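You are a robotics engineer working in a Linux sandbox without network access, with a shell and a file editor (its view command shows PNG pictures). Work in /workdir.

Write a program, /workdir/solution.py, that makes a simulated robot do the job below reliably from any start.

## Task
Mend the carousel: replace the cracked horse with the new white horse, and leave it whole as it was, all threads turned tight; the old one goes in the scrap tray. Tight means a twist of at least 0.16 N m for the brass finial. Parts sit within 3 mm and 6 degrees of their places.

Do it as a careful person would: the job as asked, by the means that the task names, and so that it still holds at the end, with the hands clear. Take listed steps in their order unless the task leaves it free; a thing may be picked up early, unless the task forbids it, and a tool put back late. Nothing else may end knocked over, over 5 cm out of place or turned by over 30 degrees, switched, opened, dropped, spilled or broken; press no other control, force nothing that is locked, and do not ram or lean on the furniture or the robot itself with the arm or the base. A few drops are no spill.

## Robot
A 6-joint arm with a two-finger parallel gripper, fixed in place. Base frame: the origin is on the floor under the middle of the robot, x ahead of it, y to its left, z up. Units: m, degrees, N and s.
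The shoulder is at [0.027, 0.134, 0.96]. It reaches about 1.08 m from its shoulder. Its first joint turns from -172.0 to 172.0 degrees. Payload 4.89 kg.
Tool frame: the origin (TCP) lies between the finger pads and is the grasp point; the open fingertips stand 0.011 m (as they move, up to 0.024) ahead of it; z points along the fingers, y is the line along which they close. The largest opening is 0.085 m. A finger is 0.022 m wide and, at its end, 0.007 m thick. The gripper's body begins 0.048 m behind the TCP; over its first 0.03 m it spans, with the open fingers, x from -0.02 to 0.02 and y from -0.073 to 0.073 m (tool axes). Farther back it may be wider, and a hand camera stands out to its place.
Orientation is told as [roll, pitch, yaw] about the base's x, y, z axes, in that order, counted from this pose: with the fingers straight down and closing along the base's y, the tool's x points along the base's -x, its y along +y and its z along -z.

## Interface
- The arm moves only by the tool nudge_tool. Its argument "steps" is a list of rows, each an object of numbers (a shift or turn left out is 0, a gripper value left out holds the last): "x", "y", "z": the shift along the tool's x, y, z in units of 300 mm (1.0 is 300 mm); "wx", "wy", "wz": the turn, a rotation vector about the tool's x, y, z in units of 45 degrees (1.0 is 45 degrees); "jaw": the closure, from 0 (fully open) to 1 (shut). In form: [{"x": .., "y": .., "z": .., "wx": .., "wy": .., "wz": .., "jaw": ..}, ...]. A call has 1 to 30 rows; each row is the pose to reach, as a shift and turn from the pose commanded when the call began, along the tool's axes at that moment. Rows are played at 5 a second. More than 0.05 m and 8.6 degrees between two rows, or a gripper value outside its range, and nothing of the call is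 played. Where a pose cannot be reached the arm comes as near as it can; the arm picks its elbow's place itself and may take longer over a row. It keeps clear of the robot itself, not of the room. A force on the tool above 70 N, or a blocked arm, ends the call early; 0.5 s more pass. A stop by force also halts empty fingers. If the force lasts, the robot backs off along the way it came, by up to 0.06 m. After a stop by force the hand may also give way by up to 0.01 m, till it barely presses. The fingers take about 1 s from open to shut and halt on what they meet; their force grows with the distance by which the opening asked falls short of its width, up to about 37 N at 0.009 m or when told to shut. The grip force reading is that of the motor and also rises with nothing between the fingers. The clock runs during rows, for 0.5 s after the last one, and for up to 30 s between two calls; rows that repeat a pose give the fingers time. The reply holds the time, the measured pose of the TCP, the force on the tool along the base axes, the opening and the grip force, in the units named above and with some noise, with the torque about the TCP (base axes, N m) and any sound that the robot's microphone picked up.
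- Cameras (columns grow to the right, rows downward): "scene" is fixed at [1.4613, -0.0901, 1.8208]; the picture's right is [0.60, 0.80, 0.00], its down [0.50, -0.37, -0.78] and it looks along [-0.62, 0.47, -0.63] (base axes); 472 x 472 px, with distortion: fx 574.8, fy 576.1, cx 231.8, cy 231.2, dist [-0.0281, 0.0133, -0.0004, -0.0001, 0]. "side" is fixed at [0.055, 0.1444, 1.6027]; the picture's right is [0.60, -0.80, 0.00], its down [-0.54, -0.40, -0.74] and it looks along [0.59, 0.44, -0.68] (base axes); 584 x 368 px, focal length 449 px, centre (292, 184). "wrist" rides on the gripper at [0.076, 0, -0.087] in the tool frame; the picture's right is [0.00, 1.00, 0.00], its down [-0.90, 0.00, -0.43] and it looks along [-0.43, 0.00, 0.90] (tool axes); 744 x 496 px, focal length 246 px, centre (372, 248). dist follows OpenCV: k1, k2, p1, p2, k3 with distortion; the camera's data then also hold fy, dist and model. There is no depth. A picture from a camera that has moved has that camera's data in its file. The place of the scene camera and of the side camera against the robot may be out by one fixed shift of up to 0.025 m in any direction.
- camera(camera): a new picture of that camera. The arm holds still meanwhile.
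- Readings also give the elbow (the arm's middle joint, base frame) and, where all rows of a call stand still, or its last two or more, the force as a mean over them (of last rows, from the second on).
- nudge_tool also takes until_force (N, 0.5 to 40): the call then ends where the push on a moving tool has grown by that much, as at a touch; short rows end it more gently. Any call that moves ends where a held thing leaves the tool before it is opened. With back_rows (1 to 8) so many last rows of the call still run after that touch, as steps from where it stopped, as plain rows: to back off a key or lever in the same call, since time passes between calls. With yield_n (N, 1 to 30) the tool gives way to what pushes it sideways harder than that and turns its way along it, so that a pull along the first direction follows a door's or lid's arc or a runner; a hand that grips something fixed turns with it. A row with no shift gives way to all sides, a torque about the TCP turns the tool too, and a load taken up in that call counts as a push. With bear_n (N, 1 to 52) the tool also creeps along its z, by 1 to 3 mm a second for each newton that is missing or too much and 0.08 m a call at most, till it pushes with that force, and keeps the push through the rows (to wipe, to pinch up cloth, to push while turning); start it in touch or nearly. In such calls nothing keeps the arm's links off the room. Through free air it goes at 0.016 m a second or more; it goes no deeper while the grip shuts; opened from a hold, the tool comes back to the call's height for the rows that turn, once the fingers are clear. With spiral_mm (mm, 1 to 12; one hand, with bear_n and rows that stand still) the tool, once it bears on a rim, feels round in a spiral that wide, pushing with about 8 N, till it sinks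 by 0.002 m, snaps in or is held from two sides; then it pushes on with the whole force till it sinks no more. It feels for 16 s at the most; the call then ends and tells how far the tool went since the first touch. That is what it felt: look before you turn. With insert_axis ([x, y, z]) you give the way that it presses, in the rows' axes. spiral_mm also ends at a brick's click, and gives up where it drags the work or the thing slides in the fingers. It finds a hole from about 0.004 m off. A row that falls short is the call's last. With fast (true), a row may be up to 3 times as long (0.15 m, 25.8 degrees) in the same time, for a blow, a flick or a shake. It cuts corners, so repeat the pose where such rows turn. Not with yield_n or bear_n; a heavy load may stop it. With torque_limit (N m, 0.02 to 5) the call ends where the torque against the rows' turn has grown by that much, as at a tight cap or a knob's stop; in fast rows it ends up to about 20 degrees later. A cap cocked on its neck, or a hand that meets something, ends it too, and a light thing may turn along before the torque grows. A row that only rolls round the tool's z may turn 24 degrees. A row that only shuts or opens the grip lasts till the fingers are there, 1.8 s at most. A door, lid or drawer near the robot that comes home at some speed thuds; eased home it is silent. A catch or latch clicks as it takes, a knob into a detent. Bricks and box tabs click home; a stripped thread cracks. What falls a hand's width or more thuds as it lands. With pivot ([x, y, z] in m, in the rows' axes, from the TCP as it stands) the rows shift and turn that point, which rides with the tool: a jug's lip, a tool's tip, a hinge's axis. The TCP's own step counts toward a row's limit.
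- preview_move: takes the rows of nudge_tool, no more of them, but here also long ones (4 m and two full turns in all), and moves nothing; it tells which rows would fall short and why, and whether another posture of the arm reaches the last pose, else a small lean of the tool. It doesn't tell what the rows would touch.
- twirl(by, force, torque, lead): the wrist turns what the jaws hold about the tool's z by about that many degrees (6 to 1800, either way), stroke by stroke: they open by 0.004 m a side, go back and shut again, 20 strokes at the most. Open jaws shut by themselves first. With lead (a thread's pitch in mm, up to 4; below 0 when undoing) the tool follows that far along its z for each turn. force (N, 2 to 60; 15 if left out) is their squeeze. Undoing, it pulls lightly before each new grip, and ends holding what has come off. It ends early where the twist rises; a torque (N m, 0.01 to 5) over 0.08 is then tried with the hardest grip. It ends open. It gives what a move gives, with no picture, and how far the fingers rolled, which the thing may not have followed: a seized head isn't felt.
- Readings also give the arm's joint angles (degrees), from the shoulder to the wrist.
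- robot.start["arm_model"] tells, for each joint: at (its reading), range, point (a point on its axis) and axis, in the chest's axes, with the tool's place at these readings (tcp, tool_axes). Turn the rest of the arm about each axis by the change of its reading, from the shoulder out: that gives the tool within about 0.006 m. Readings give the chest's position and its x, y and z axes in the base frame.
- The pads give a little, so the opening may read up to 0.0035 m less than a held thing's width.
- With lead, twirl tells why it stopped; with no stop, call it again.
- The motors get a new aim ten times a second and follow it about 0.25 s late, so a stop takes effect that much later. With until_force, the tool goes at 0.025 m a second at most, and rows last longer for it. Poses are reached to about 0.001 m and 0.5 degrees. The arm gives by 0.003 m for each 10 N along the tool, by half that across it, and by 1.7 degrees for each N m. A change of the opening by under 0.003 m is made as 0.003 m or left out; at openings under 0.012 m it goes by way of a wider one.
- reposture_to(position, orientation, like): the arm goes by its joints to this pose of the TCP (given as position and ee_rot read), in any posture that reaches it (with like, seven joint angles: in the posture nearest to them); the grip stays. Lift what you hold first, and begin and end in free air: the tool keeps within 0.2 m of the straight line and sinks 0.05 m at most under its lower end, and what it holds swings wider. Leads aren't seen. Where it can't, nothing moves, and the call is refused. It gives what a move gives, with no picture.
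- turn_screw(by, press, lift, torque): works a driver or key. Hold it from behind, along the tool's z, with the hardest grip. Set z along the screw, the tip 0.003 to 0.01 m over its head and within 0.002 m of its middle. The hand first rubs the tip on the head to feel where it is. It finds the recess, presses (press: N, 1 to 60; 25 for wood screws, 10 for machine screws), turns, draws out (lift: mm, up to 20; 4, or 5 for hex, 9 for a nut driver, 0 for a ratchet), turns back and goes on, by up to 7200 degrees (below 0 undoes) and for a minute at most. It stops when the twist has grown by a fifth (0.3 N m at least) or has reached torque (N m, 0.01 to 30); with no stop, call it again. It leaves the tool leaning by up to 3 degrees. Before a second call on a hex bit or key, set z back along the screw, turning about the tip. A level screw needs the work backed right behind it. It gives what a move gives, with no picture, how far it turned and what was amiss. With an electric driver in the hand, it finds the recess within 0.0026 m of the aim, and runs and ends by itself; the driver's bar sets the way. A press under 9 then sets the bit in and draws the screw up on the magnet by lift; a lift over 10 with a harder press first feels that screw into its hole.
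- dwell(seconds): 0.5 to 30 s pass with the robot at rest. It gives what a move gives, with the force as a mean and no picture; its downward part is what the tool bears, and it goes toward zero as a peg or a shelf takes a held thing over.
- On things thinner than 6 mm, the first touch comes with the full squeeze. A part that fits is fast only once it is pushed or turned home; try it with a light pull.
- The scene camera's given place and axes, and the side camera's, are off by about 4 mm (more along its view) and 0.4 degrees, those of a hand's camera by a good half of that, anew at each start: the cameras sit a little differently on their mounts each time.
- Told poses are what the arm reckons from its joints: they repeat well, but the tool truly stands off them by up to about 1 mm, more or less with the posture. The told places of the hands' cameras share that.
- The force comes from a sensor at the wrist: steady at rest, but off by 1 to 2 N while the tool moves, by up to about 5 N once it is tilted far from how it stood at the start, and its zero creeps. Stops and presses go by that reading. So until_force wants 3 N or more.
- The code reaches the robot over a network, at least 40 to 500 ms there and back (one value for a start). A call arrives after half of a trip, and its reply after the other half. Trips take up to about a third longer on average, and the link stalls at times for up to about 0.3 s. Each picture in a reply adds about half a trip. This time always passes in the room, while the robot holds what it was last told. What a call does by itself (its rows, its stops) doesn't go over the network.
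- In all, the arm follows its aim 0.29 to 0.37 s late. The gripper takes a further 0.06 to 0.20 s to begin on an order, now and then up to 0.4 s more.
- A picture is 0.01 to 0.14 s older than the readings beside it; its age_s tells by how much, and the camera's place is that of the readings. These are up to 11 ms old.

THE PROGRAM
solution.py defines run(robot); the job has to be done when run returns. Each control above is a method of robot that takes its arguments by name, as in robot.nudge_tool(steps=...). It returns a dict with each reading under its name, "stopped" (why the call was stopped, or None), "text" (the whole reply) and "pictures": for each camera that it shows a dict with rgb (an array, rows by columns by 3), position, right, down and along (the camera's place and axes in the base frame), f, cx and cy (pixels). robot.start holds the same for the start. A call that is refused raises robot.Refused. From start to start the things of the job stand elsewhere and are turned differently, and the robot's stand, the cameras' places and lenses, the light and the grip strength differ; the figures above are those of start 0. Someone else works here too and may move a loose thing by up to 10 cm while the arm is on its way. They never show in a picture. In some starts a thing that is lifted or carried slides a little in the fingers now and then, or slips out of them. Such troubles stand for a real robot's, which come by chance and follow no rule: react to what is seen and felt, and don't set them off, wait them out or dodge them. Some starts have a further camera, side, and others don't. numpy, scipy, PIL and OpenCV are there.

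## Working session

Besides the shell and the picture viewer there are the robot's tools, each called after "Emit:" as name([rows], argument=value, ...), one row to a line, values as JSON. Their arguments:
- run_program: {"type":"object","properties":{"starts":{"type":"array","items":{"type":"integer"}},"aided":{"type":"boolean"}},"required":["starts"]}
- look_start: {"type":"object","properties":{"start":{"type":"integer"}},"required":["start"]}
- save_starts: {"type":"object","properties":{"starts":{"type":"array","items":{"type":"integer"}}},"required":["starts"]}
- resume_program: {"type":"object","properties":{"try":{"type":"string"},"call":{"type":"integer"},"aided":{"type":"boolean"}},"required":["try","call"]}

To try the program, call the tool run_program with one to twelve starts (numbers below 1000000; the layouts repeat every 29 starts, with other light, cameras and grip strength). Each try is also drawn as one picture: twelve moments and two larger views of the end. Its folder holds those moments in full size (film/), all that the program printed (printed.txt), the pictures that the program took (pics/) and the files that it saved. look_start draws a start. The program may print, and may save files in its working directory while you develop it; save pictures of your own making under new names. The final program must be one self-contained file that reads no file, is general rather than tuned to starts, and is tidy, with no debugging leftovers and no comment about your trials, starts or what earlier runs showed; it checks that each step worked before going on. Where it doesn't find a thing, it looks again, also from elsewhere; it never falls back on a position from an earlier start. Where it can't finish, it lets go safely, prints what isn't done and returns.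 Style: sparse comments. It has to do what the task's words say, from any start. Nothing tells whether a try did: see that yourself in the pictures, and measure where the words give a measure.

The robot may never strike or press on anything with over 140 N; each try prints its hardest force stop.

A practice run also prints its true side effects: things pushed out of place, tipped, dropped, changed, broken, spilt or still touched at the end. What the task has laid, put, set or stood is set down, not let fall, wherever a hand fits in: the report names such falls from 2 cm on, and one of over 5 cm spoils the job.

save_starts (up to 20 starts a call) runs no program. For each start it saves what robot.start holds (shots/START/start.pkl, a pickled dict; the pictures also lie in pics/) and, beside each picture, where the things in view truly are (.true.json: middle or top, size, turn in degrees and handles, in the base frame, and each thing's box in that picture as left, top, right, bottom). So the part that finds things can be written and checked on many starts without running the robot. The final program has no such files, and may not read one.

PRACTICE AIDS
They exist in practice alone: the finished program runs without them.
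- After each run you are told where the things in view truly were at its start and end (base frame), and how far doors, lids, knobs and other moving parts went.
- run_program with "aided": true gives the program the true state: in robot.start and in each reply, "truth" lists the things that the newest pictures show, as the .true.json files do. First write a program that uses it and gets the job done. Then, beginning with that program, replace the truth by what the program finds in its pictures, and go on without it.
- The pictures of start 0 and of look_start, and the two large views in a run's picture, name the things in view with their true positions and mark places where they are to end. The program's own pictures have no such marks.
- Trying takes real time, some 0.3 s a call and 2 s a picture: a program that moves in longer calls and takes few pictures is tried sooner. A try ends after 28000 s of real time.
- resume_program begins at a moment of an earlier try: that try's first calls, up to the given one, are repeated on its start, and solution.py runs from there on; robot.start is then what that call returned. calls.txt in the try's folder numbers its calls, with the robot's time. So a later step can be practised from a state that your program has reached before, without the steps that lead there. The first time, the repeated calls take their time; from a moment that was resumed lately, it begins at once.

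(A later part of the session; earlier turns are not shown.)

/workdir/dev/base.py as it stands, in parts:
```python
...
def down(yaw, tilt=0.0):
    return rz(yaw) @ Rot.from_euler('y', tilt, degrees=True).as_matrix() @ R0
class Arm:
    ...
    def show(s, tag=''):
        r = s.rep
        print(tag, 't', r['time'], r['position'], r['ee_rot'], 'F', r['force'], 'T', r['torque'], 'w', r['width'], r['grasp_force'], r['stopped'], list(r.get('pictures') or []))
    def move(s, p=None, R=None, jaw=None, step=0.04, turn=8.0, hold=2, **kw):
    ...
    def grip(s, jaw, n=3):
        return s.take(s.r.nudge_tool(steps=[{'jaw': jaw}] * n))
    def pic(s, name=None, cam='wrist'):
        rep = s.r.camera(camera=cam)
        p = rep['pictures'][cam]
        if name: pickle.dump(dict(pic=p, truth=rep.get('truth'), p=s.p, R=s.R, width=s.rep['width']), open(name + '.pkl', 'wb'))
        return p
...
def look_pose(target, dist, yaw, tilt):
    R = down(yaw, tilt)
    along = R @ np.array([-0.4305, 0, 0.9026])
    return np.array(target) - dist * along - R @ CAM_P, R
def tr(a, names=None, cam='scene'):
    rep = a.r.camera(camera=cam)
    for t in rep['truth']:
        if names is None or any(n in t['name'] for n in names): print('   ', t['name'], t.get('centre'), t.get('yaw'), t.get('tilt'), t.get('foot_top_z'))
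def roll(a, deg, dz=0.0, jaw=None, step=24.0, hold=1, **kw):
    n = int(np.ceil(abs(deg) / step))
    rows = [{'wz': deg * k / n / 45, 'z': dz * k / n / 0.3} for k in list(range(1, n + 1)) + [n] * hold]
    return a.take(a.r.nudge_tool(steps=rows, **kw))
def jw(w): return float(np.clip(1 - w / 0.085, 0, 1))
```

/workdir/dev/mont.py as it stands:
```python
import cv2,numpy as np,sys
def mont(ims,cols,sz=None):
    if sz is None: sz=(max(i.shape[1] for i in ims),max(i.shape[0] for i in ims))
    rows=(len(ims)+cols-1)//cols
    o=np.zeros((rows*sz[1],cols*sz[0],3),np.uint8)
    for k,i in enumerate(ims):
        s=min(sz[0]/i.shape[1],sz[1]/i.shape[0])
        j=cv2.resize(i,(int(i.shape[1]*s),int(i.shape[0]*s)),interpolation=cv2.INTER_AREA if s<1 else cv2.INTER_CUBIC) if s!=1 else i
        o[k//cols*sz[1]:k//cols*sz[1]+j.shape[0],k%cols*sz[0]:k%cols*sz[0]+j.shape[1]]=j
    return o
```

```bash
cd /workdir; cut -c1-140 runs/005_start0/printed.txt | sed -n '1,32p'
```

```text
 t 3.5 [0.5672, 0.6721, 1.0843] [0.3, -0.2, -29.0] F [-0.8, -0.5, 0.0] T [0.08, -0.12, 0.01] w 0.0364 0.1 None []
dict_keys(['stopped', 'text', 'time', 'position', 'ee_rot', 'force', 'torque', 'width', 'grasp_force', 'joint angles', 'elbow', 'out of reac
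 t 5.2 [0.5675, 0.6724, 1.0839] [0.0, 0.4, -116.2] F [0.4, -0.6, 0.7] T [0.08, 0.06, 0.0] w 0.0364 0.0 None []
[43.8, 61.4, 0.0, 4.2, 66.0, 89.9, 160.0]
 t 7.3 [0.5725, 0.684, 1.0149] [-0.1, 0.0, -116.1] F [0.6, -0.8, -0.3] T [0.13, 0.08, 0.03] w 0.0364 0.0 None []
 t 8.6 [0.5738, 0.6852, 1.0142] [-0.1, 0.0, -116.1] F [0.0, -0.7, -0.1] T [0.11, -0.01, 0.02] w 0.0364 0.0 None []
grip t 10.1 [0.5728, 0.6858, 1.0141] [-0.2, 0.0, -116.6] F [-2.6, 1.6, 0.6] T [0.03, -0.05, 0.01] w 0.0252 36.2 None []
rolled t 13.8 [0.5731, 0.6856, 1.0151] [0.1, 0.0, -156.4] F [-0.9, 0.5, 0.1] T [0.1, -0.04, 0.02] w 0.0252 36.9 None []
pull t 15.2 [0.5731, 0.6857, 1.0151] [0.1, -0.1, -156.5] F [-1.6, -2.3, -5.5] T [0.1, 0.0, 0.02] w 0.0252 36.6 None []
[-1.42, -1.76, -4.7]
back t 16.1 [0.5731, 0.6856, 1.0151] [0.1, 0.0, -156.5] F [-0.7, -1.3, 0.1] T [0.09, 0.01, 0.02] w 0.0252 36.7 None []
open t 17.4 [0.5731, 0.6856, 1.0151] [0.1, 0.0, -156.5] F [-0.1, -0.4, 0.3] T [0.06, -0.01, 0.01] w 0.0343 0.1 None []
ret t 21.1 [0.5736, 0.6856, 1.0155] [0.0, -0.2, -116.4] F [0.0, 0.1, 0.4] T [-0.02, -0.01, 0.01] w 0.0343 0.0 None []
grip t 22.4 [0.5728, 0.6857, 1.0158] [-0.1, -0.2, -116.4] F [-2.3, 0.4, 0.4] T [0.11, 0.04, 0.01] w 0.0252 36.8 None []
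rolled t 26.1 [0.5731, 0.6856, 1.0167] [0.2, 0.1, -156.6] F [-0.4, 1.6, 3.0] T [0.01, -0.01, -0.02] w 0.0252 37.0 None []
pull t 27.6 [0.5731, 0.6856, 1.0167] [0.1, 0.1, -156.5] F [-1.2, -1.5, -2.9] T [0.13, -0.04, 0.03] w 0.0252 36.8 None []
[-0.92, -0.8, -1.92]
back t 28.5 [0.5731, 0.6856, 1.0167] [0.1, 0.1, -156.5] F [-0.9, -1.1, 0.3] T [0.09, -0.01, 0.03] w 0.0252 37.0 None []
open t 29.8 [0.5731, 0.6855, 1.0161] [0.1, 0.1, -156.5] F [-0.3, -0.3, 0.0] T [0.06, -0.05, 0.0] w 0.034 0.0 None []
ret t 33.5 [0.5731, 0.6854, 1.0164] [-0.1, -0.1, -116.6] F [-0.2, 0.0, 0.2] T [-0.01, -0.05, 0.02] w 0.034 0.0 None []
    carousel base [0.573, 0.685, 0.899] -23.0 0 [0.8, 0.998]
    brass finial [0.573, 0.685, 1.006] -104.0 0 [0.991, 1.021]
grip t 35.1 [0.5728, 0.6856, 1.0165] [-0.2, -0.1, -116.5] F [-1.1, 1.1, 0.2] T [-0.04, 0.02, 0.01] w 0.0248 36.5 None []
rolled t 38.8 [0.5732, 0.6856, 1.0172] [0.1, -0.2, -156.4] F [-0.5, -0.6, 0.1] T [0.08, 0.07, -0.03] w 0.0248 36.9 None []
pull t 40.2 [0.5732, 0.6857, 1.0172] [0.2, -0.2, -156.4] F [-0.8, -1.9, -4.7] T [0.08, 0.04, -0.03] w 0.0248 37.1 None []
[-0.7, -1.26, -3.96]
back t 41.1 [0.5732, 0.6856, 1.0172] [0.1, -0.2, -156.4] F [0.1, -1.1, -0.1] T [0.05, 0.1, -0.03] w 0.0248 36.8 None []
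open t 42.2 [0.5732, 0.6857, 1.0172] [0.1, -0.2, -156.4] F [0.1, -0.3, 0.4] T [0.04, 0.02, 0.0] w 0.0336 0.1 None []
ret t 45.9 [0.574, 0.6855, 1.0172] [0.1, -0.1, -116.5] F [0.0, -0.3, -0.1] T [0.05, -0.01, 0.02] w 0.0336 0.1 None []
grip t 47.2 [0.5733, 0.6859, 1.0174] [0.0, -0.2, -116.5] F [-2.3, 0.4, -0.2] T [0.12, 0.09, 0.01] w 0.0252 36.9 None []
rolled t 50.9 [0.5735, 0.6852, 1.0185] [0.0, 0.0, -156.3] F [-0.5, 0.8, 0.2] T [0.04, -0.06, 0.0] w 0.0252 36.6 None []
pull t 52.4 [0.5735, 0.6853, 1.0185] [0.2, 0.0, -156.4] F [-1.7, -1.0, -5.7] T [-0.05, -0.08, -0.01] w 0.0252 37.1 None []
```

```bash
cd /workdir; cat > dev/cam.py <<'E'
import numpy as np, cv2, pickle, json, glob
def proj(c, P):
    d = np.asarray(P, float) - np.asarray(c['position'])
    z = d @ np.asarray(c['along']); x = d @ np.asarray(c['right']) / z; y = d @ np.asarray(c['down']) / z
    if c.get('dist') is not None:
        k1, k2, p1, p2, k3 = c['dist']; r = x*x + y*y; g = 1 + r*(k1 + r*(k2 + r*k3))
        x, y = x*g + 2*p1*x*y + p2*(r + 2*x*x), y*g + p1*(r + 2*y*y) + 2*p2*x*y
    return np.stack([c['cx'] + c['f']*x, c['cy'] + c.get('fy', c['f'])*y], -1)
def topdown(c, z, x0, x1, y0, y1, res):
    X, Y = np.meshgrid(np.arange(x0, x1, res), np.arange(y1, y0, -res))
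    uv = proj(c, np.stack([X, Y, np.full_like(X, z)], -1)).astype(np.float32)
    return cv2.remap(c['rgb'], uv[..., 0], uv[..., 1], cv2.INTER_LINEAR)
def things(i):
    th = {}
    for f in glob.glob(f'/workdir/shots/{i}/pics/*.true.json'):
        for t in json.load(open(f))['things']: th[(t['name'], tuple(t.get('centre', t.get('top'))))] = t
    return list(th.values())
E
python3 -c "
import sys;sys.path.insert(0,'dev')
from mont import *; from cam import *
ims=[]
for i in range(29):
    s=pickle.load(open(f'shots/{i}/start.pkl','rb'))
    im=topdown(s['pictures']['scene'],0.8,-0.2,1.1,0.25,1.0,0.0035)[...,::-1].copy()
    f=lambda p:(int((p[0]+0.2)/0.0035),int((1.0-p[1])/0.0035))
    for t in things(i):
        if t['name']=='carousel base': cv2.circle(im,f(t['centre']),21,(0,255,0))
    cv2.circle(im,f((0.06,0)),int(0.89/0.0035),(0,255,255))
    cv2.putText(im,str(i),(5,20),0,0.7,(0,0,255),2)
    ims.append(im)
cv2.imwrite('dev/m1.png',mont(ims,5))
for i in range(29):
    s=pickle.load(open(f'shots/{i}/start.pkl','rb')); p=s['pictures']; print(i,[ (k,p[k]['rgb'].shape[:2],round(p[k]['f']),p[k]['cx'],p[k]['cy'], p[k].get('dist') is not None) for k in ('wrist',)], p['scene']['position'].round(2), p['side']['position'].round(2)) if i%4==0 else 0
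"
```

```text
0 [('wrist', (496, 744), 246, 372.0, 248.0, False)] [ 1.46 -0.09  1.82] [0.06 0.14 1.6 ]
4 [('wrist', (496, 744), 246, 372.0, 248.0, False)] [ 1.2  -0.07  1.57] [-0.05  0.19  1.57]
8 [('wrist', (496, 744), 246, 372.0, 248.0, False)] [-0.32  0.32  1.25] [ 1.62 -0.23  2.1 ]
12 [('wrist', (496, 744), 246, 372.0, 248.0, False)] [0.98 0.21 1.78] [ 1.53 -0.21  2.16]
16 [('wrist', (496, 744), 246, 372.0, 248.0, False)] [1.63 0.13 1.33] [ 0.05 -0.07  1.65]
20 [('wrist', (496, 744), 246, 372.0, 248.0, False)] [1.09 0.18 2.06] [-0.36  0.51  1.95]
24 [('wrist', (496, 744), 246, 372.0, 248.0, False)] [1.22 0.25 1.71] [ 1.74 -0.02  2.18]
28 [('wrist', (496, 744), 246, 372.0, 248.0, False)] [1.1  0.02 1.73] [ 1.63 -0.42  2.09]
```

View /workdir/dev/m1.png

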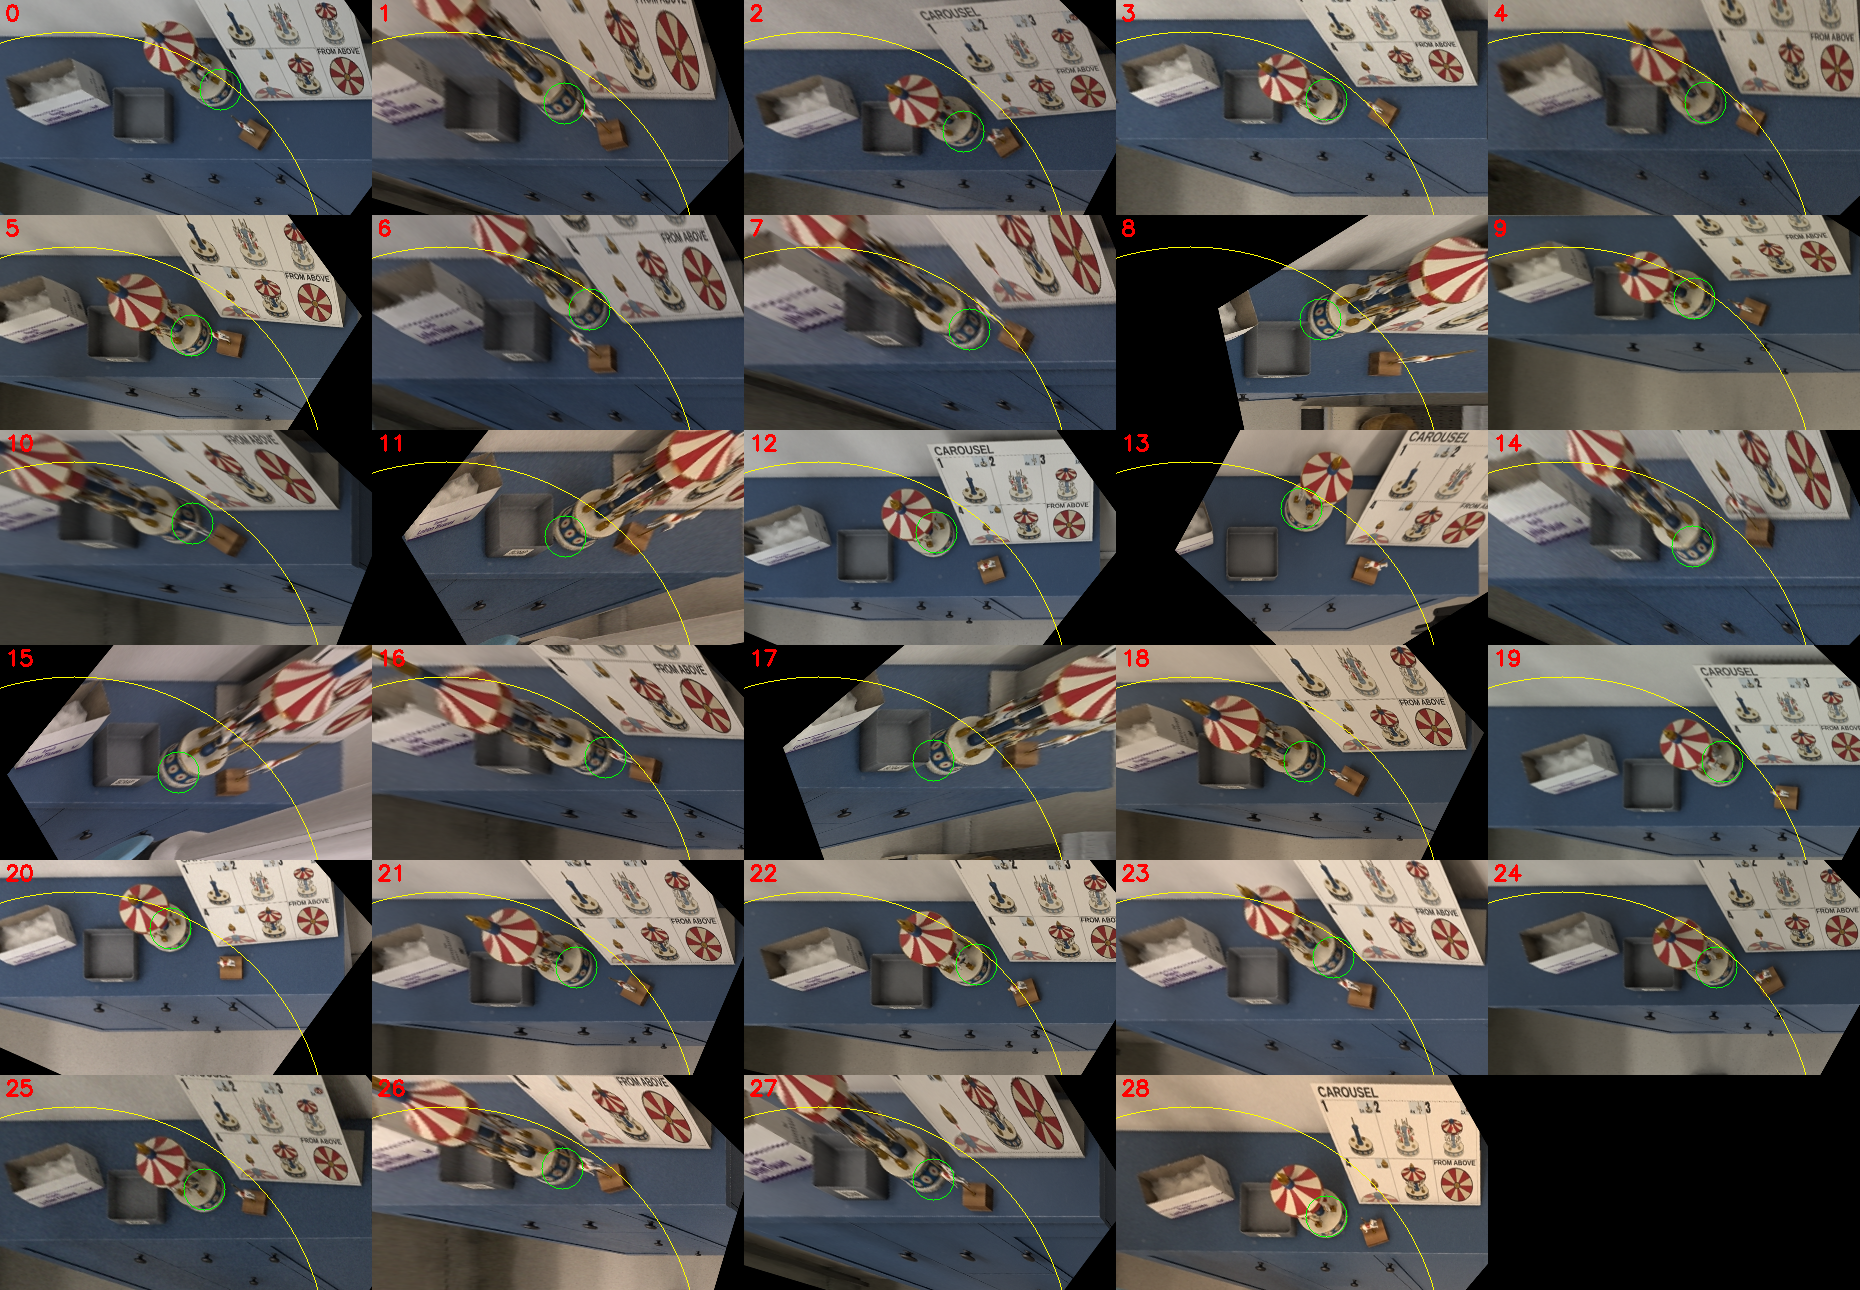

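```bash
cd /workdir; tail -4 runs/005_start0/calls.txt; cat > dev/e3.py <<'E'
def run(robot):
    a = Arm(robot)
    c = np.array([0.5732, 0.6854])
    roll(a, 140); a.show(); a.pic('f0')
    a.move([0.55, 0.50, 1.05], down(60)); a.show()
    a.move([0.55, 0.50, 0.84]); a.show(); a.pic('f1')
    a.move([0.55, 0.50, 0.815], step=0.003, until_force=4); a.show('down')
    a.grip(jw(0.04), 1); a.show()
    a.move(a.p + [0, 0, 0.06]); a.pic('f2')
    a.move([0.55, 0.50, 1.05]); 
    a.move([*c, 1.04], down(55), jaw=jw(0.045), hold=4); a.show(); a.pic('c0')
    a.move([*c, 1.0005], down(55), step=0.01, hold=4); a.show()
    a.grip(1, 1); a.show('hub'); a.pic('c1')
    a.move([*c, 1.012], down(55), step=0.002, hold=4); a.show('lift'); print(a.rep['mean force']); tr(a, ['canopy','horse'])
    a.move([*c, 1.05], down(55), step=0.01, hold=4); a.show('lift'); a.pic('c2')
    a.move([*c, 1.075], down(55, -6), step=0.01, hold=4); a.show('lift'); tr(a, ['canopy'])
    a.move([0.36, 0.62, 1.09], down(70), hold=4); a.show(); a.pic('c3')
    a.move([0.36, 0.62, 1.09], down(70, -75), hold=4); a.show(); a.pic('c4', 'scene'); a.pic('c5', 'side')
    a.move([0.36, 0.62, 1.09], down(70), hold=4); a.show()
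    a.move([0.36, 0.75, 1.0], down(70), hold=4); a.show()
    a.move([0.36, 0.75, 0.88], down(70), hold=4); a.show()
    a.move([0.36, 0.75, 0.85], step=0.003, until_force=4); a.show('down')
    a.grip(jw(0.045), 1); a.show()
    a.move(a.p + [0, 0, 0.06]); a.pic('c6'); tr(a)
    a.move([0.4, 0.65, 1.05])
    a.move([*c, 1.04], down(67), hold=4); a.show(); a.pic('b0')
    a.move([0.554, 0.639, 1.0], down(67), hold=4); a.show(); a.pic('b1')
    p, R = look_pose([c[0], c[1], 0.92], 0.22, 67, -45)
    a.move(p, R); a.show(); a.pic('b2')
E
cat dev/base.py dev/e3.py > solution.py
```

```text
46 89.6 s nudge_tool
47 92.1 s nudge_tool
48 92.2 s camera
49 92.3 s camera
```

Emit:
resume_program(try="005_start0", call=47, aided=true)

```text
start 0: the program ran to its end; ended at 148 s after 41 calls; force stops 0; side effects: none; picture: runs/006_start0/film.png
truly, at the start (base frame, m): carousel base middle [0.573, 0.685, 0.899], turned -23.0 degrees; white horse middle [0.722, 0.509, 0.855], turned -32.0 degrees; white horse middle [0.619, 0.666, 0.891], turned 67.0 degrees; white horse middle [0.592, 0.731, 0.891], turned 157.0 degrees; white horse middle [0.526, 0.704, 0.891], turned -113.0 degrees; striped canopy middle [0.573, 0.685, 0.961], turned -23.0 degrees; brass finial middle [0.573, 0.685, 1.004], turned -23.0 degrees; cracked horse middle [0.554, 0.639, 0.891], turned -23.0 degrees; scrap tray top [0.355, 0.565, 0.804], turned 0.0 degrees
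truly, at the end (base frame, m): carousel base middle [0.573, 0.685, 0.899], turned -23.0 degrees; white horse middle [0.722, 0.509, 0.855], turned -32.0 degrees; white horse middle [0.62, 0.666, 0.891], turned 67.0 degrees; white horse middle [0.592, 0.731, 0.891], turned 157.0 degrees; white horse middle [0.527, 0.704, 0.891], turned -113.0 degrees; striped canopy middle [0.361, 0.749, 0.827], turned -7.0 degrees; brass finial middle [0.55, 0.5, 0.815], turned -88.0 degrees; cracked horse middle [0.554, 0.639, 0.891], turned -23.0 degrees; scrap tray top [0.355, 0.565, 0.804], turned 0.0 degrees; scrap tray middle [0.355, 0.565, 0.817], turned 0.0 degrees; wooden block middle [0.722, 0.51, 0.808], turned -32.0 degrees; top wrapping sideboard drawer middle [0.45, 0.574, 0.63], slid to 0.0 (shut 0.0, open 0.308); leaflet middle [0.922, 0.73, 0.933], turned 1.0 degrees
truly, parts that move: top wrapping sideboard drawer slides from 0 (shut) to 308 (open) mm: 0 at the start, 0 to 0 on the way, 0 at the end; middle wrapping sideboard drawer slides from 0 (shut) to 308 (open) mm: 0 at the start, 0 to 0 on the way, 0 at the end
.891] -113.0 0 [0.841, 0.942]
    striped canopy [0.574, 0.685, 0.973] -23.0 0 [0.946, 1.001]
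    cracked horse [0.554, 0.639, 0.891] -23.0 0 [0.841, 0.942]
lift t 117.4 [0.573, 0.6851, 1.05] [0.3, 0.0, 55.2] F [0.1, -0.4, -1.7] T [0.06, 0.02, 0.0] w 0.0293 37.1 None []
lift t 119.6 [0.5734, 0.6857, 1.0753] [0.1, -5.8, 55.3] F [0.2, -0.9, -3.0] T [0.13, 0.01, 0.01] w 0.0293 36.8 None []
    striped canopy [0.575, 0.688, 1.036] -23.0 6 [1.0, 1.072]
 t 122.4 [0.3599, 0.6199, 1.0888] [-0.5, -0.2, 69.8] F [0.3, -0.6, -1.9] T [0.11, 0.07, 0.02] w 0.0293 36.9 None []
 t 126.0 [0.3594, 0.6207, 1.0897] [0.5, -75.0, 69.4] F [3.7, -5.6, -5.5] T [0.53, -0.06, 0.83] w 0.0293 36.2 None []
 t 129.6 [0.3596, 0.6195, 1.0901] [0.2, -0.2, 70.1] F [-0.4, -0.5, -2.5] T [0.07, -0.06, -0.01] w 0.0293 37.3 None []
 t 131.9 [0.3602, 0.7497, 0.9994] [-0.2, 0.2, 70.1] F [0.1, -0.1, -2.0] T [0.02, 0.01, -0.01] w 0.0293 37.0 None []
 t 134.0 [0.3602, 0.75, 0.8801] [0.2, -0.1, 70.1] F [0.0, -0.6, -1.7] T [0.08, 0.02, 0.0] w 0.0293 36.8 None []
down t 136.1 [0.3603, 0.7499, 0.8668] [-0.1, -0.3, 70.1] F [-0.2, -0.3, 0.0] T [0.05, 0.07, 0.01] w 0.0293 36.3 stopped in row 7: the force on the tool changed by as much as was asked; the commanded pose now lies on the row's line, as far along as the tool got []
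 t 137.4 [0.3603, 0.7499, 0.8668] [0.1, 0.2, 70.1] F [0.1, -0.6, 0.1] T [0.1, 0.04, 0.0] w 0.0449 0.0 None []
    carousel base [0.573, 0.685, 0.899] -23.0 0 [0.8, 0.998]
    white horse [0.722, 0.509, 0.855] -32.0 0 [0.805, 0.906]
    white horse [0.62, 0.666, 0.891] 67.0 0 [0.841, 0.942]
    white horse [0.592, 0.731, 0.891] 157.0 0 [0.841, 0.942]
    white horse [0.527, 0.704, 0.891] -113.0 0 [0.841, 0.942]
    striped canopy [0.361, 0.749, 0.827] -7.0 0 [0.8, 0.855]
    brass finial [0.55, 0.5, 0.815] -88.0 0 [0.8, 0.83]
    cracked horse [0.554, 0.639, 0.891] -23.0 0 [0.841, 0.942]
    scrap tray None 0.0 None None
    scrap tray [0.355, 0.565, 0.817] 0.0 0 [0.8, 0.835]
    tissue box [0.099, 0.629, 0.836] 18.0 0 [0.8, 0.872]
    top wrapping sideboard drawer [0.45, 0.574, 0.63] None None None
    wooden block [0.722, 0.51, 0.808] -32.0 0 [0.8, 0.816]
 t 143.6 [0.573, 0.6852, 1.04] [-0.1, -0.3, 66.8] F [0.2, -0.4, 0.1] T [0.05, 0.03, 0.01] w 0.0449 0.0 None []
 t 145.6 [0.5533, 0.638, 1.0004] [0.0, 0.0, 66.8] F [0.1, -0.3, -0.5] T [0.04, 0.02, 0.0] w 0.0449 0.1 None []
 t 148.0 [0.538, 0.6013, 0.9864] [0.5, -44.8, 66.8] F [2.4, -4.8, -2.8] T [0.69, 0.11, 0.44] w 0.0449 0.1 None []
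```

```bash
cd /workdir; cut -c1-130 runs/006_start0/printed.txt | sed -n '1,11p'; cat > dev/show.py <<'E'
import sys;sys.path.insert(0,'/workdir/dev')
from mont import *
import pickle
def ld(run,n): return pickle.load(open(f'/workdir/runs/{run}/{n}.pkl','rb'))
def crop(run,n,x=0,y=0,w=744,h=496,s=1,flip=False):
    im=ld(run,n)['pic']['rgb'][y:y+h,x:x+w,::-1]
    if flip: im=im[::-1,::-1]
    im=cv2.resize(im,None,fx=s,fy=s,interpolation=cv2.INTER_CUBIC); cv2.putText(im,n,(4,18),0,0.6,(0,255,0),2); return im
E
python3 -c "
from dev.show import *
r='006_start0'
cv2.imwrite('dev/m1.png',mont([crop(r,n,222,100,300,300,1.6) for n in ['f0','f1','f2','c0','c1','c6','b0','b1']]+[crop(r,'b2',222,110,300,300,1.6,True),crop(r,'c4',0,0,472,472),crop(r,'c5',0,0,584,368),crop(r,'c3')],4,(480,480)))
"
```

```text
 t 94.2 [0.5736, 0.6851, 1.0521] [-0.2, 0.0, 63.8] F [0.1, -0.5, -0.8] T [0.08, 0.02, 0.0] w 0.0252 36.5 None []
 t 96.5 [0.549, 0.5004, 1.0511] [-0.1, 0.0, 59.8] F [0.4, -0.1, -0.4] T [0.02, 0.07, 0.0] w 0.0252 36.2 None []
 t 98.8 [0.5492, 0.4998, 0.8392] [0.1, 0.2, 59.8] F [0.0, -0.2, -0.5] T [0.04, 0.01, 0.01] w 0.0252 37.0 None []
down t 101.1 [0.5493, 0.5, 0.8257] [0.0, 0.2, 59.8] F [0.0, 0.0, 0.4] T [0.01, -0.01, 0.01] w 0.0252 36.5 stopped in row 8: the fo
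 t 102.4 [0.5493, 0.5, 0.8257] [0.0, 0.2, 59.8] F [0.1, -0.4, 0.3] T [0.05, 0.02, 0.02] w 0.0404 0.0 None []
 t 108.6 [0.5737, 0.6852, 1.0401] [0.3, 0.0, 55.2] F [0.3, -0.7, -0.1] T [0.11, 0.02, 0.0] w 0.0451 0.0 None []
 t 111.0 [0.5735, 0.6855, 1.0006] [-0.2, 0.0, 54.7] F [0.4, -0.5, 0.4] T [0.08, 0.05, 0.02] w 0.0451 0.0 None []
hub t 112.2 [0.5734, 0.6855, 1.0006] [-0.2, 0.0, 54.7] F [0.0, -0.7, 0.5] T [0.12, 0.04, 0.02] w 0.0293 36.5 None []
lift t 115.0 [0.5738, 0.6858, 1.0121] [-0.2, 0.0, 54.7] F [-0.7, 0.2, -2.2] T [-0.01, -0.11, 0.0] w 0.0293 37.3 None []
[-0.5, -0.06, -2.16]
    white horse [0.722, 0.509, 0.855] -32.0 0 [0.805, 0.906]
```

View /workdir/dev/m1.png

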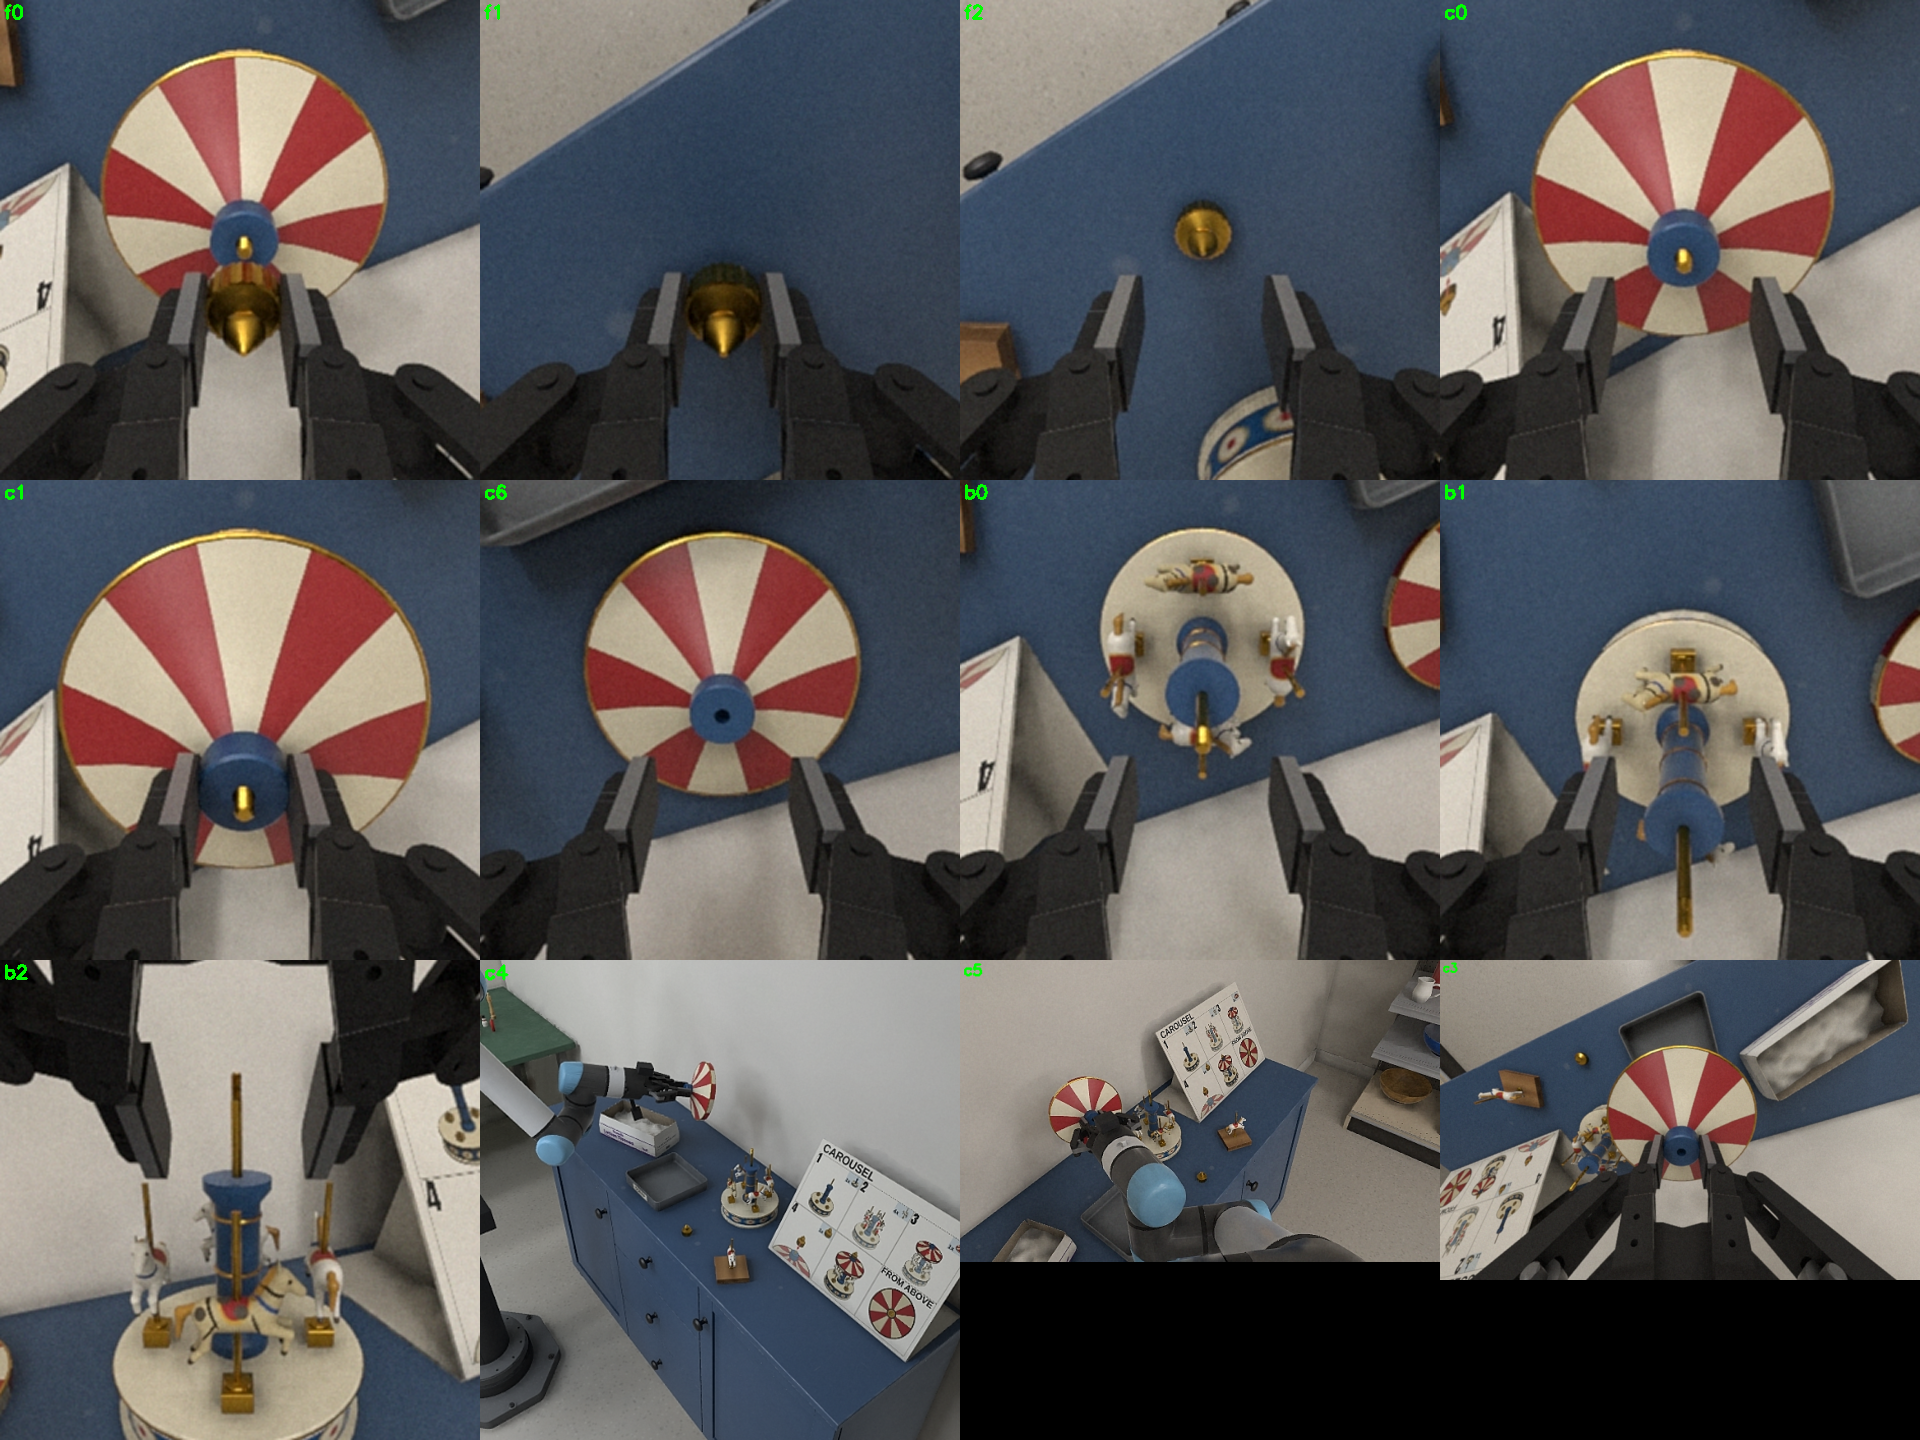

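```bash
cd /workdir; tail -2 runs/006_start0/calls.txt; cat > dev/e4.py <<'E'
def tcp_for(point, R, ahead):
    return np.array(point) - R[:, 2] * ahead
def run(robot):
    a = Arm(robot)
    c = np.array([0.5732, 0.6854])
    h = c + 0.05 * np.array([np.sin(np.radians(-23)), -np.cos(np.radians(-23))])
    R = down(67, -30)
    a.move(tcp_for([*h, 0.965], R, 0.015), R, jaw=jw(0.02), hold=4); a.show(); a.pic('h0')
    a.move(tcp_for([*h, 0.934], R, 0.015), R, step=0.01, hold=4); a.show(); a.pic('h1')
    a.grip(1, 1); a.show('grip'); a.pic('h2'); tr(a, ['cracked'])
    p = a.p.copy()
    a.move(p + [0, 0, 0.006], R, step=0.001, hold=4); a.show('lift'); a.pic('h3')
    a.move(p + [0, 0, 0.02], R, step=0.002, hold=4); a.show('lift'); a.pic('h4'); tr(a, ['cracked'])
    a.move(p + [-0.02, -0.05, 0.04], R, hold=4); a.show('lift'); a.pic('h5')
    a.move([0.355, 0.5, 1.0], down(70, -10)); a.show(); print(a.rep['joint angles'])
    roll(a, -170); a.show(); print(a.rep['joint angles'])
    R = down(270, 45)
    a.move([0.355, 0.52, 0.9], R, hold=3); a.show(); print(a.rep['joint angles']); a.pic('t0'); tr(a, ['cracked'])
    a.move([0.355, 0.52, 0.86], R, hold=3); a.show()
    a.move([0.355, 0.52, 0.82], R, step=0.003, until_force=3); a.show(); a.pic('t1'); tr(a, ['cracked'])
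    a.grip(jw(0.02), 1); a.show()
    a.move(a.p + [0, 0, 0.08]); a.pic('t2'); tr(a, ['cracked', 'tray'])
    a.move([0.355, 0.5, 1.0], down(260, 5)); roll(a, 170); a.show()
    R = down(67, -30)
    a.move(tcp_for([*h, 0.97], R, 0.015), R); 
    a.move(tcp_for([*h, 0.90], R, 0.015), R, hold=4); a.show(); a.pic('s0')
    a.move(tcp_for([*h, 0.87], R, 0.015), R, hold=4); a.show(); a.pic('s1')
    a.move(tcp_for([*h, 0.97], R, 0.015), R); 
    a.move([*h, 0.98], down(67), hold=4); a.show(); a.pic('s2')
    n = np.array([0.722, 0.5095])
    R = down(58, -20)
    a.move(tcp_for([*n, 0.98], R, 0.015), R, hold=4); a.pic('n0')
    a.move(tcp_for([*n, 0.93], R, 0.015), R, hold=4); a.show(); a.pic('n1')
    a.move(tcp_for([*n, 0.897], R, 0.015), R, step=0.01, hold=4); a.show(); a.pic('n2')
    a.grip(1, 1); a.show('grip'); a.pic('n3')
    p = a.p.copy()
    a.move(p + [0, 0, 0.02], R, step=0.002, hold=4); a.show('lift'); a.pic('n4')
    a.move(p + [-0.06, -0.02, 0.03], R, hold=4); a.show('lift'); a.pic('n5'); tr(a, ['white', 'block'])
E
cat dev/base.py dev/e4.py > solution.py
```

```text
87 148.0 s nudge_tool
88 148.0 s camera
```

Emit:
resume_program(try="006_start0", call=86, aided=true)

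```text
start 0: the program ran to its end; ended at 258 s after 104 calls; force stops 0; side effects: carousel horse is still touched; picture: runs/007_start0/film.png
truly, at the start (base frame, m): carousel base middle [0.573, 0.685, 0.899], turned -23.0 degrees; white horse middle [0.722, 0.509, 0.855], turned -32.0 degrees; white horse middle [0.619, 0.666, 0.891], turned 67.0 degrees; white horse middle [0.592, 0.731, 0.891], turned 157.0 degrees; white horse middle [0.526, 0.704, 0.891], turned -113.0 degrees; striped canopy middle [0.573, 0.685, 0.961], turned -23.0 degrees; brass finial middle [0.573, 0.685, 1.004], turned -23.0 degrees; cracked horse middle [0.554, 0.639, 0.891], turned -23.0 degrees; scrap tray top [0.355, 0.565, 0.804], turned 0.0 degrees
truly, at the end (base frame, m): carousel base middle [0.573, 0.685, 0.899], turned -23.0 degrees; white horse middle [0.663, 0.489, 0.886], turned -31.0 degrees; white horse middle [0.62, 0.666, 0.891], turned 67.0 degrees; white horse middle [0.592, 0.731, 0.891], turned 157.0 degrees; white horse middle [0.527, 0.704, 0.891], turned -113.0 degrees; striped canopy middle [0.36, 0.749, 0.827], turned -5.0 degrees; brass finial middle [0.55, 0.5, 0.815], turned -88.0 degrees; cracked horse middle [0.33, 0.602, 0.811], turned 142.0 degrees; wooden block middle [0.722, 0.51, 0.808], turned -32.0 degrees; scrap tray middle [0.355, 0.565, 0.817], turned 0.0 degrees; leaflet middle [0.922, 0.73, 0.933], turned 1.0 degrees; top wrapping sideboard drawer middle [0.45, 0.574, 0.63], slid to 0.0 (shut 0.0, open 0.308)
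truly, parts that move: top wrapping sideboard drawer slides from 0 (shut) to 308 (open) mm: 0 at the start, 0 to 0 on the way, 0 at the end; middle wrapping sideboard drawer slides from 0 (shut) to 308 (open) mm: 0 at the start, 0 to 0 on the way, 0 at the end
 -2.7, -2.0] T [0.43, 0.17, 0.23] w 0.004 32.7 None []
 t 162.5 [0.3546, 0.4996, 1.0002] [0.1, -10.1, 70.1] F [1.0, -1.2, -1.0] T [0.2, 0.15, 0.06] w 0.004 32.4 None []
[44.2, 8.6, 0.0, 105.1, 122.8, 85.5, -25.6]
 t 164.8 [0.354, 0.5003, 1.0] [-4.9, 8.5, -140.5] F [0.7, -1.6, -0.7] T [0.23, 0.1, 0.03] w 0.004 32.2 None []
[44.4, 8.8, 0.0, 104.8, 122.5, 85.9, -175.1]
 t 165.7 [0.3532, 0.5008, 1.0] [-5.0, 9.0, -140.1] F [0.9, -1.8, -1.4] T [0.27, 0.13, 0.05] w 0.004 32.4 None []
[44.5, 8.6, 0.0, 105.2, 123.2, 85.7, -175.5]
    cracked horse [0.371, 0.523, 0.952] 131.0 36 [0.905, 0.999]
 t 166.7 [0.353, 0.5017, 0.9989] [-5.1, 9.4, -140.1] F [1.1, -1.7, -0.6] T [0.25, 0.15, 0.06] w 0.004 32.5 None []
 t 226.8 [0.3036, 0.5579, 0.8738] [-9.5, 35.0, -134.6] F [2.9, -3.9, -2.6] T [0.59, 0.21, 0.41] w 0.004 32.7 None []
    cracked horse [0.329, 0.597, 0.843] 141.0 62 [0.81, 0.877]
 t 228.3 [0.3036, 0.5579, 0.8739] [-9.5, 35.0, -134.6] F [2.8, -3.5, -2.3] T [0.55, 0.19, 0.39] w 0.0199 0.0 None []
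    cracked horse [0.33, 0.602, 0.811] 142.0 90 [0.804, 0.819]
    scrap tray None 0.0 None None
    scrap tray [0.355, 0.565, 0.817] 0.0 0 [0.8, 0.835]
 t 233.3 [0.3037, 0.5579, 0.9547] [2.6, -35.6, 57.7] F [2.4, -3.9, -3.1] T [0.64, 0.15, 0.37] w 0.0199 0.2 None []
 t 237.7 [0.5508, 0.6315, 0.9135] [0.0, -29.8, 67.1] F [2.2, -3.3, -2.0] T [0.52, 0.19, 0.3] w 0.0199 0.1 None []
 t 239.5 [0.5503, 0.633, 0.8833] [0.0, -29.8, 67.1] F [2.3, -3.1, -1.6] T [0.44, 0.22, 0.29] w 0.0199 0.1 None []
 t 243.6 [0.5536, 0.6388, 0.9801] [0.0, -0.1, 66.9] F [0.1, -0.6, -0.6] T [0.1, 0.01, 0.02] w 0.0199 0.1 None []
 t 248.4 [0.7192, 0.5053, 0.945] [-0.1, -20.0, 57.9] F [1.8, -1.8, -1.4] T [0.28, 0.21, 0.16] w 0.0199 0.0 None []
 t 250.8 [0.719, 0.5046, 0.9105] [-0.1, -20.0, 57.9] F [1.3, -2.6, -0.9] T [0.38, 0.15, 0.15] w 0.0199 0.1 None []
grip t 252.4 [0.719, 0.5046, 0.9105] [0.5, -20.1, 57.8] F [1.6, -2.1, -0.9] T [0.31, 0.17, 0.16] w 0.004 32.5 None []
lift t 256.2 [0.719, 0.5047, 0.9307] [-0.1, -20.0, 57.9] F [1.6, -2.6, -2.2] T [0.4, 0.15, 0.14] w 0.004 32.5 None []
lift t 258.2 [0.6589, 0.4851, 0.9405] [-0.2, -19.8, 58.3] F [1.6, -2.3, -1.9] T [0.36, 0.17, 0.15] w 0.004 32.6 None []
    white horse [0.663, 0.489, 0.886] -31.0 0 [0.835, 0.936]
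    white horse [0.62, 0.666, 0.891] 67.0 0 [0.841, 0.942]
    white horse [0.592, 0.731, 0.891] 157.0 0 [0.841, 0.942]
    white horse [0.527, 0.704, 0.891] -113.0 0 [0.841, 0.942]
    wooden block [0.722, 0.51, 0.808] -32.0 0 [0.8, 0.816]
```

```bash
cd /workdir; cut -c1-130 runs/007_start0/printed.txt | sed -n '1,8p'; python3 -c "
from dev.show import *
r='007_start0'
cv2.imwrite('dev/m1.png',mont([crop(r,n,292,110,160,240,2.4,True) for n in ['h1','h2','h4','s0','s1','s2','n1','n3','n4','n5']],5))
"
```

```text
 t 147.8 [0.5508, 0.6327, 0.9776] [-0.1, -29.7, 67.2] F [2.0, -3.1, -2.1] T [0.51, 0.17, 0.25] w 0.0196 0.0 None []
 t 150.2 [0.5508, 0.6327, 0.947] [-0.1, -29.7, 67.2] F [1.5, -3.4, -2.1] T [0.53, 0.12, 0.24] w 0.0196 0.1 None []
grip t 151.8 [0.5507, 0.6327, 0.947] [-0.2, -30.2, 67.3] F [1.7, -3.0, -1.8] T [0.48, 0.15, 0.27] w 0.004 32.0 None []
    cracked horse [0.555, 0.639, 0.892] -23.0 0 [0.841, 0.942]
lift t 155.0 [0.551, 0.6329, 0.9527] [0.5, -29.9, 66.9] F [1.8, -2.9, -2.6] T [0.5, 0.14, 0.24] w 0.004 32.7 None []
lift t 158.2 [0.5507, 0.6324, 0.9672] [-0.1, -29.7, 66.7] F [2.2, -3.0, -2.7] T [0.51, 0.18, 0.25] w 0.004 32.6 None []
    cracked horse [0.554, 0.638, 0.912] -24.0 0 [0.861, 0.962]
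lift t 160.3 [0.5309, 0.5829, 0.9866] [-0.2, -30.2, 67.3] F [1.8, -2.7, -2.0] T [0.43, 0.17, 0.23] w 0.004 32.7 None []
```

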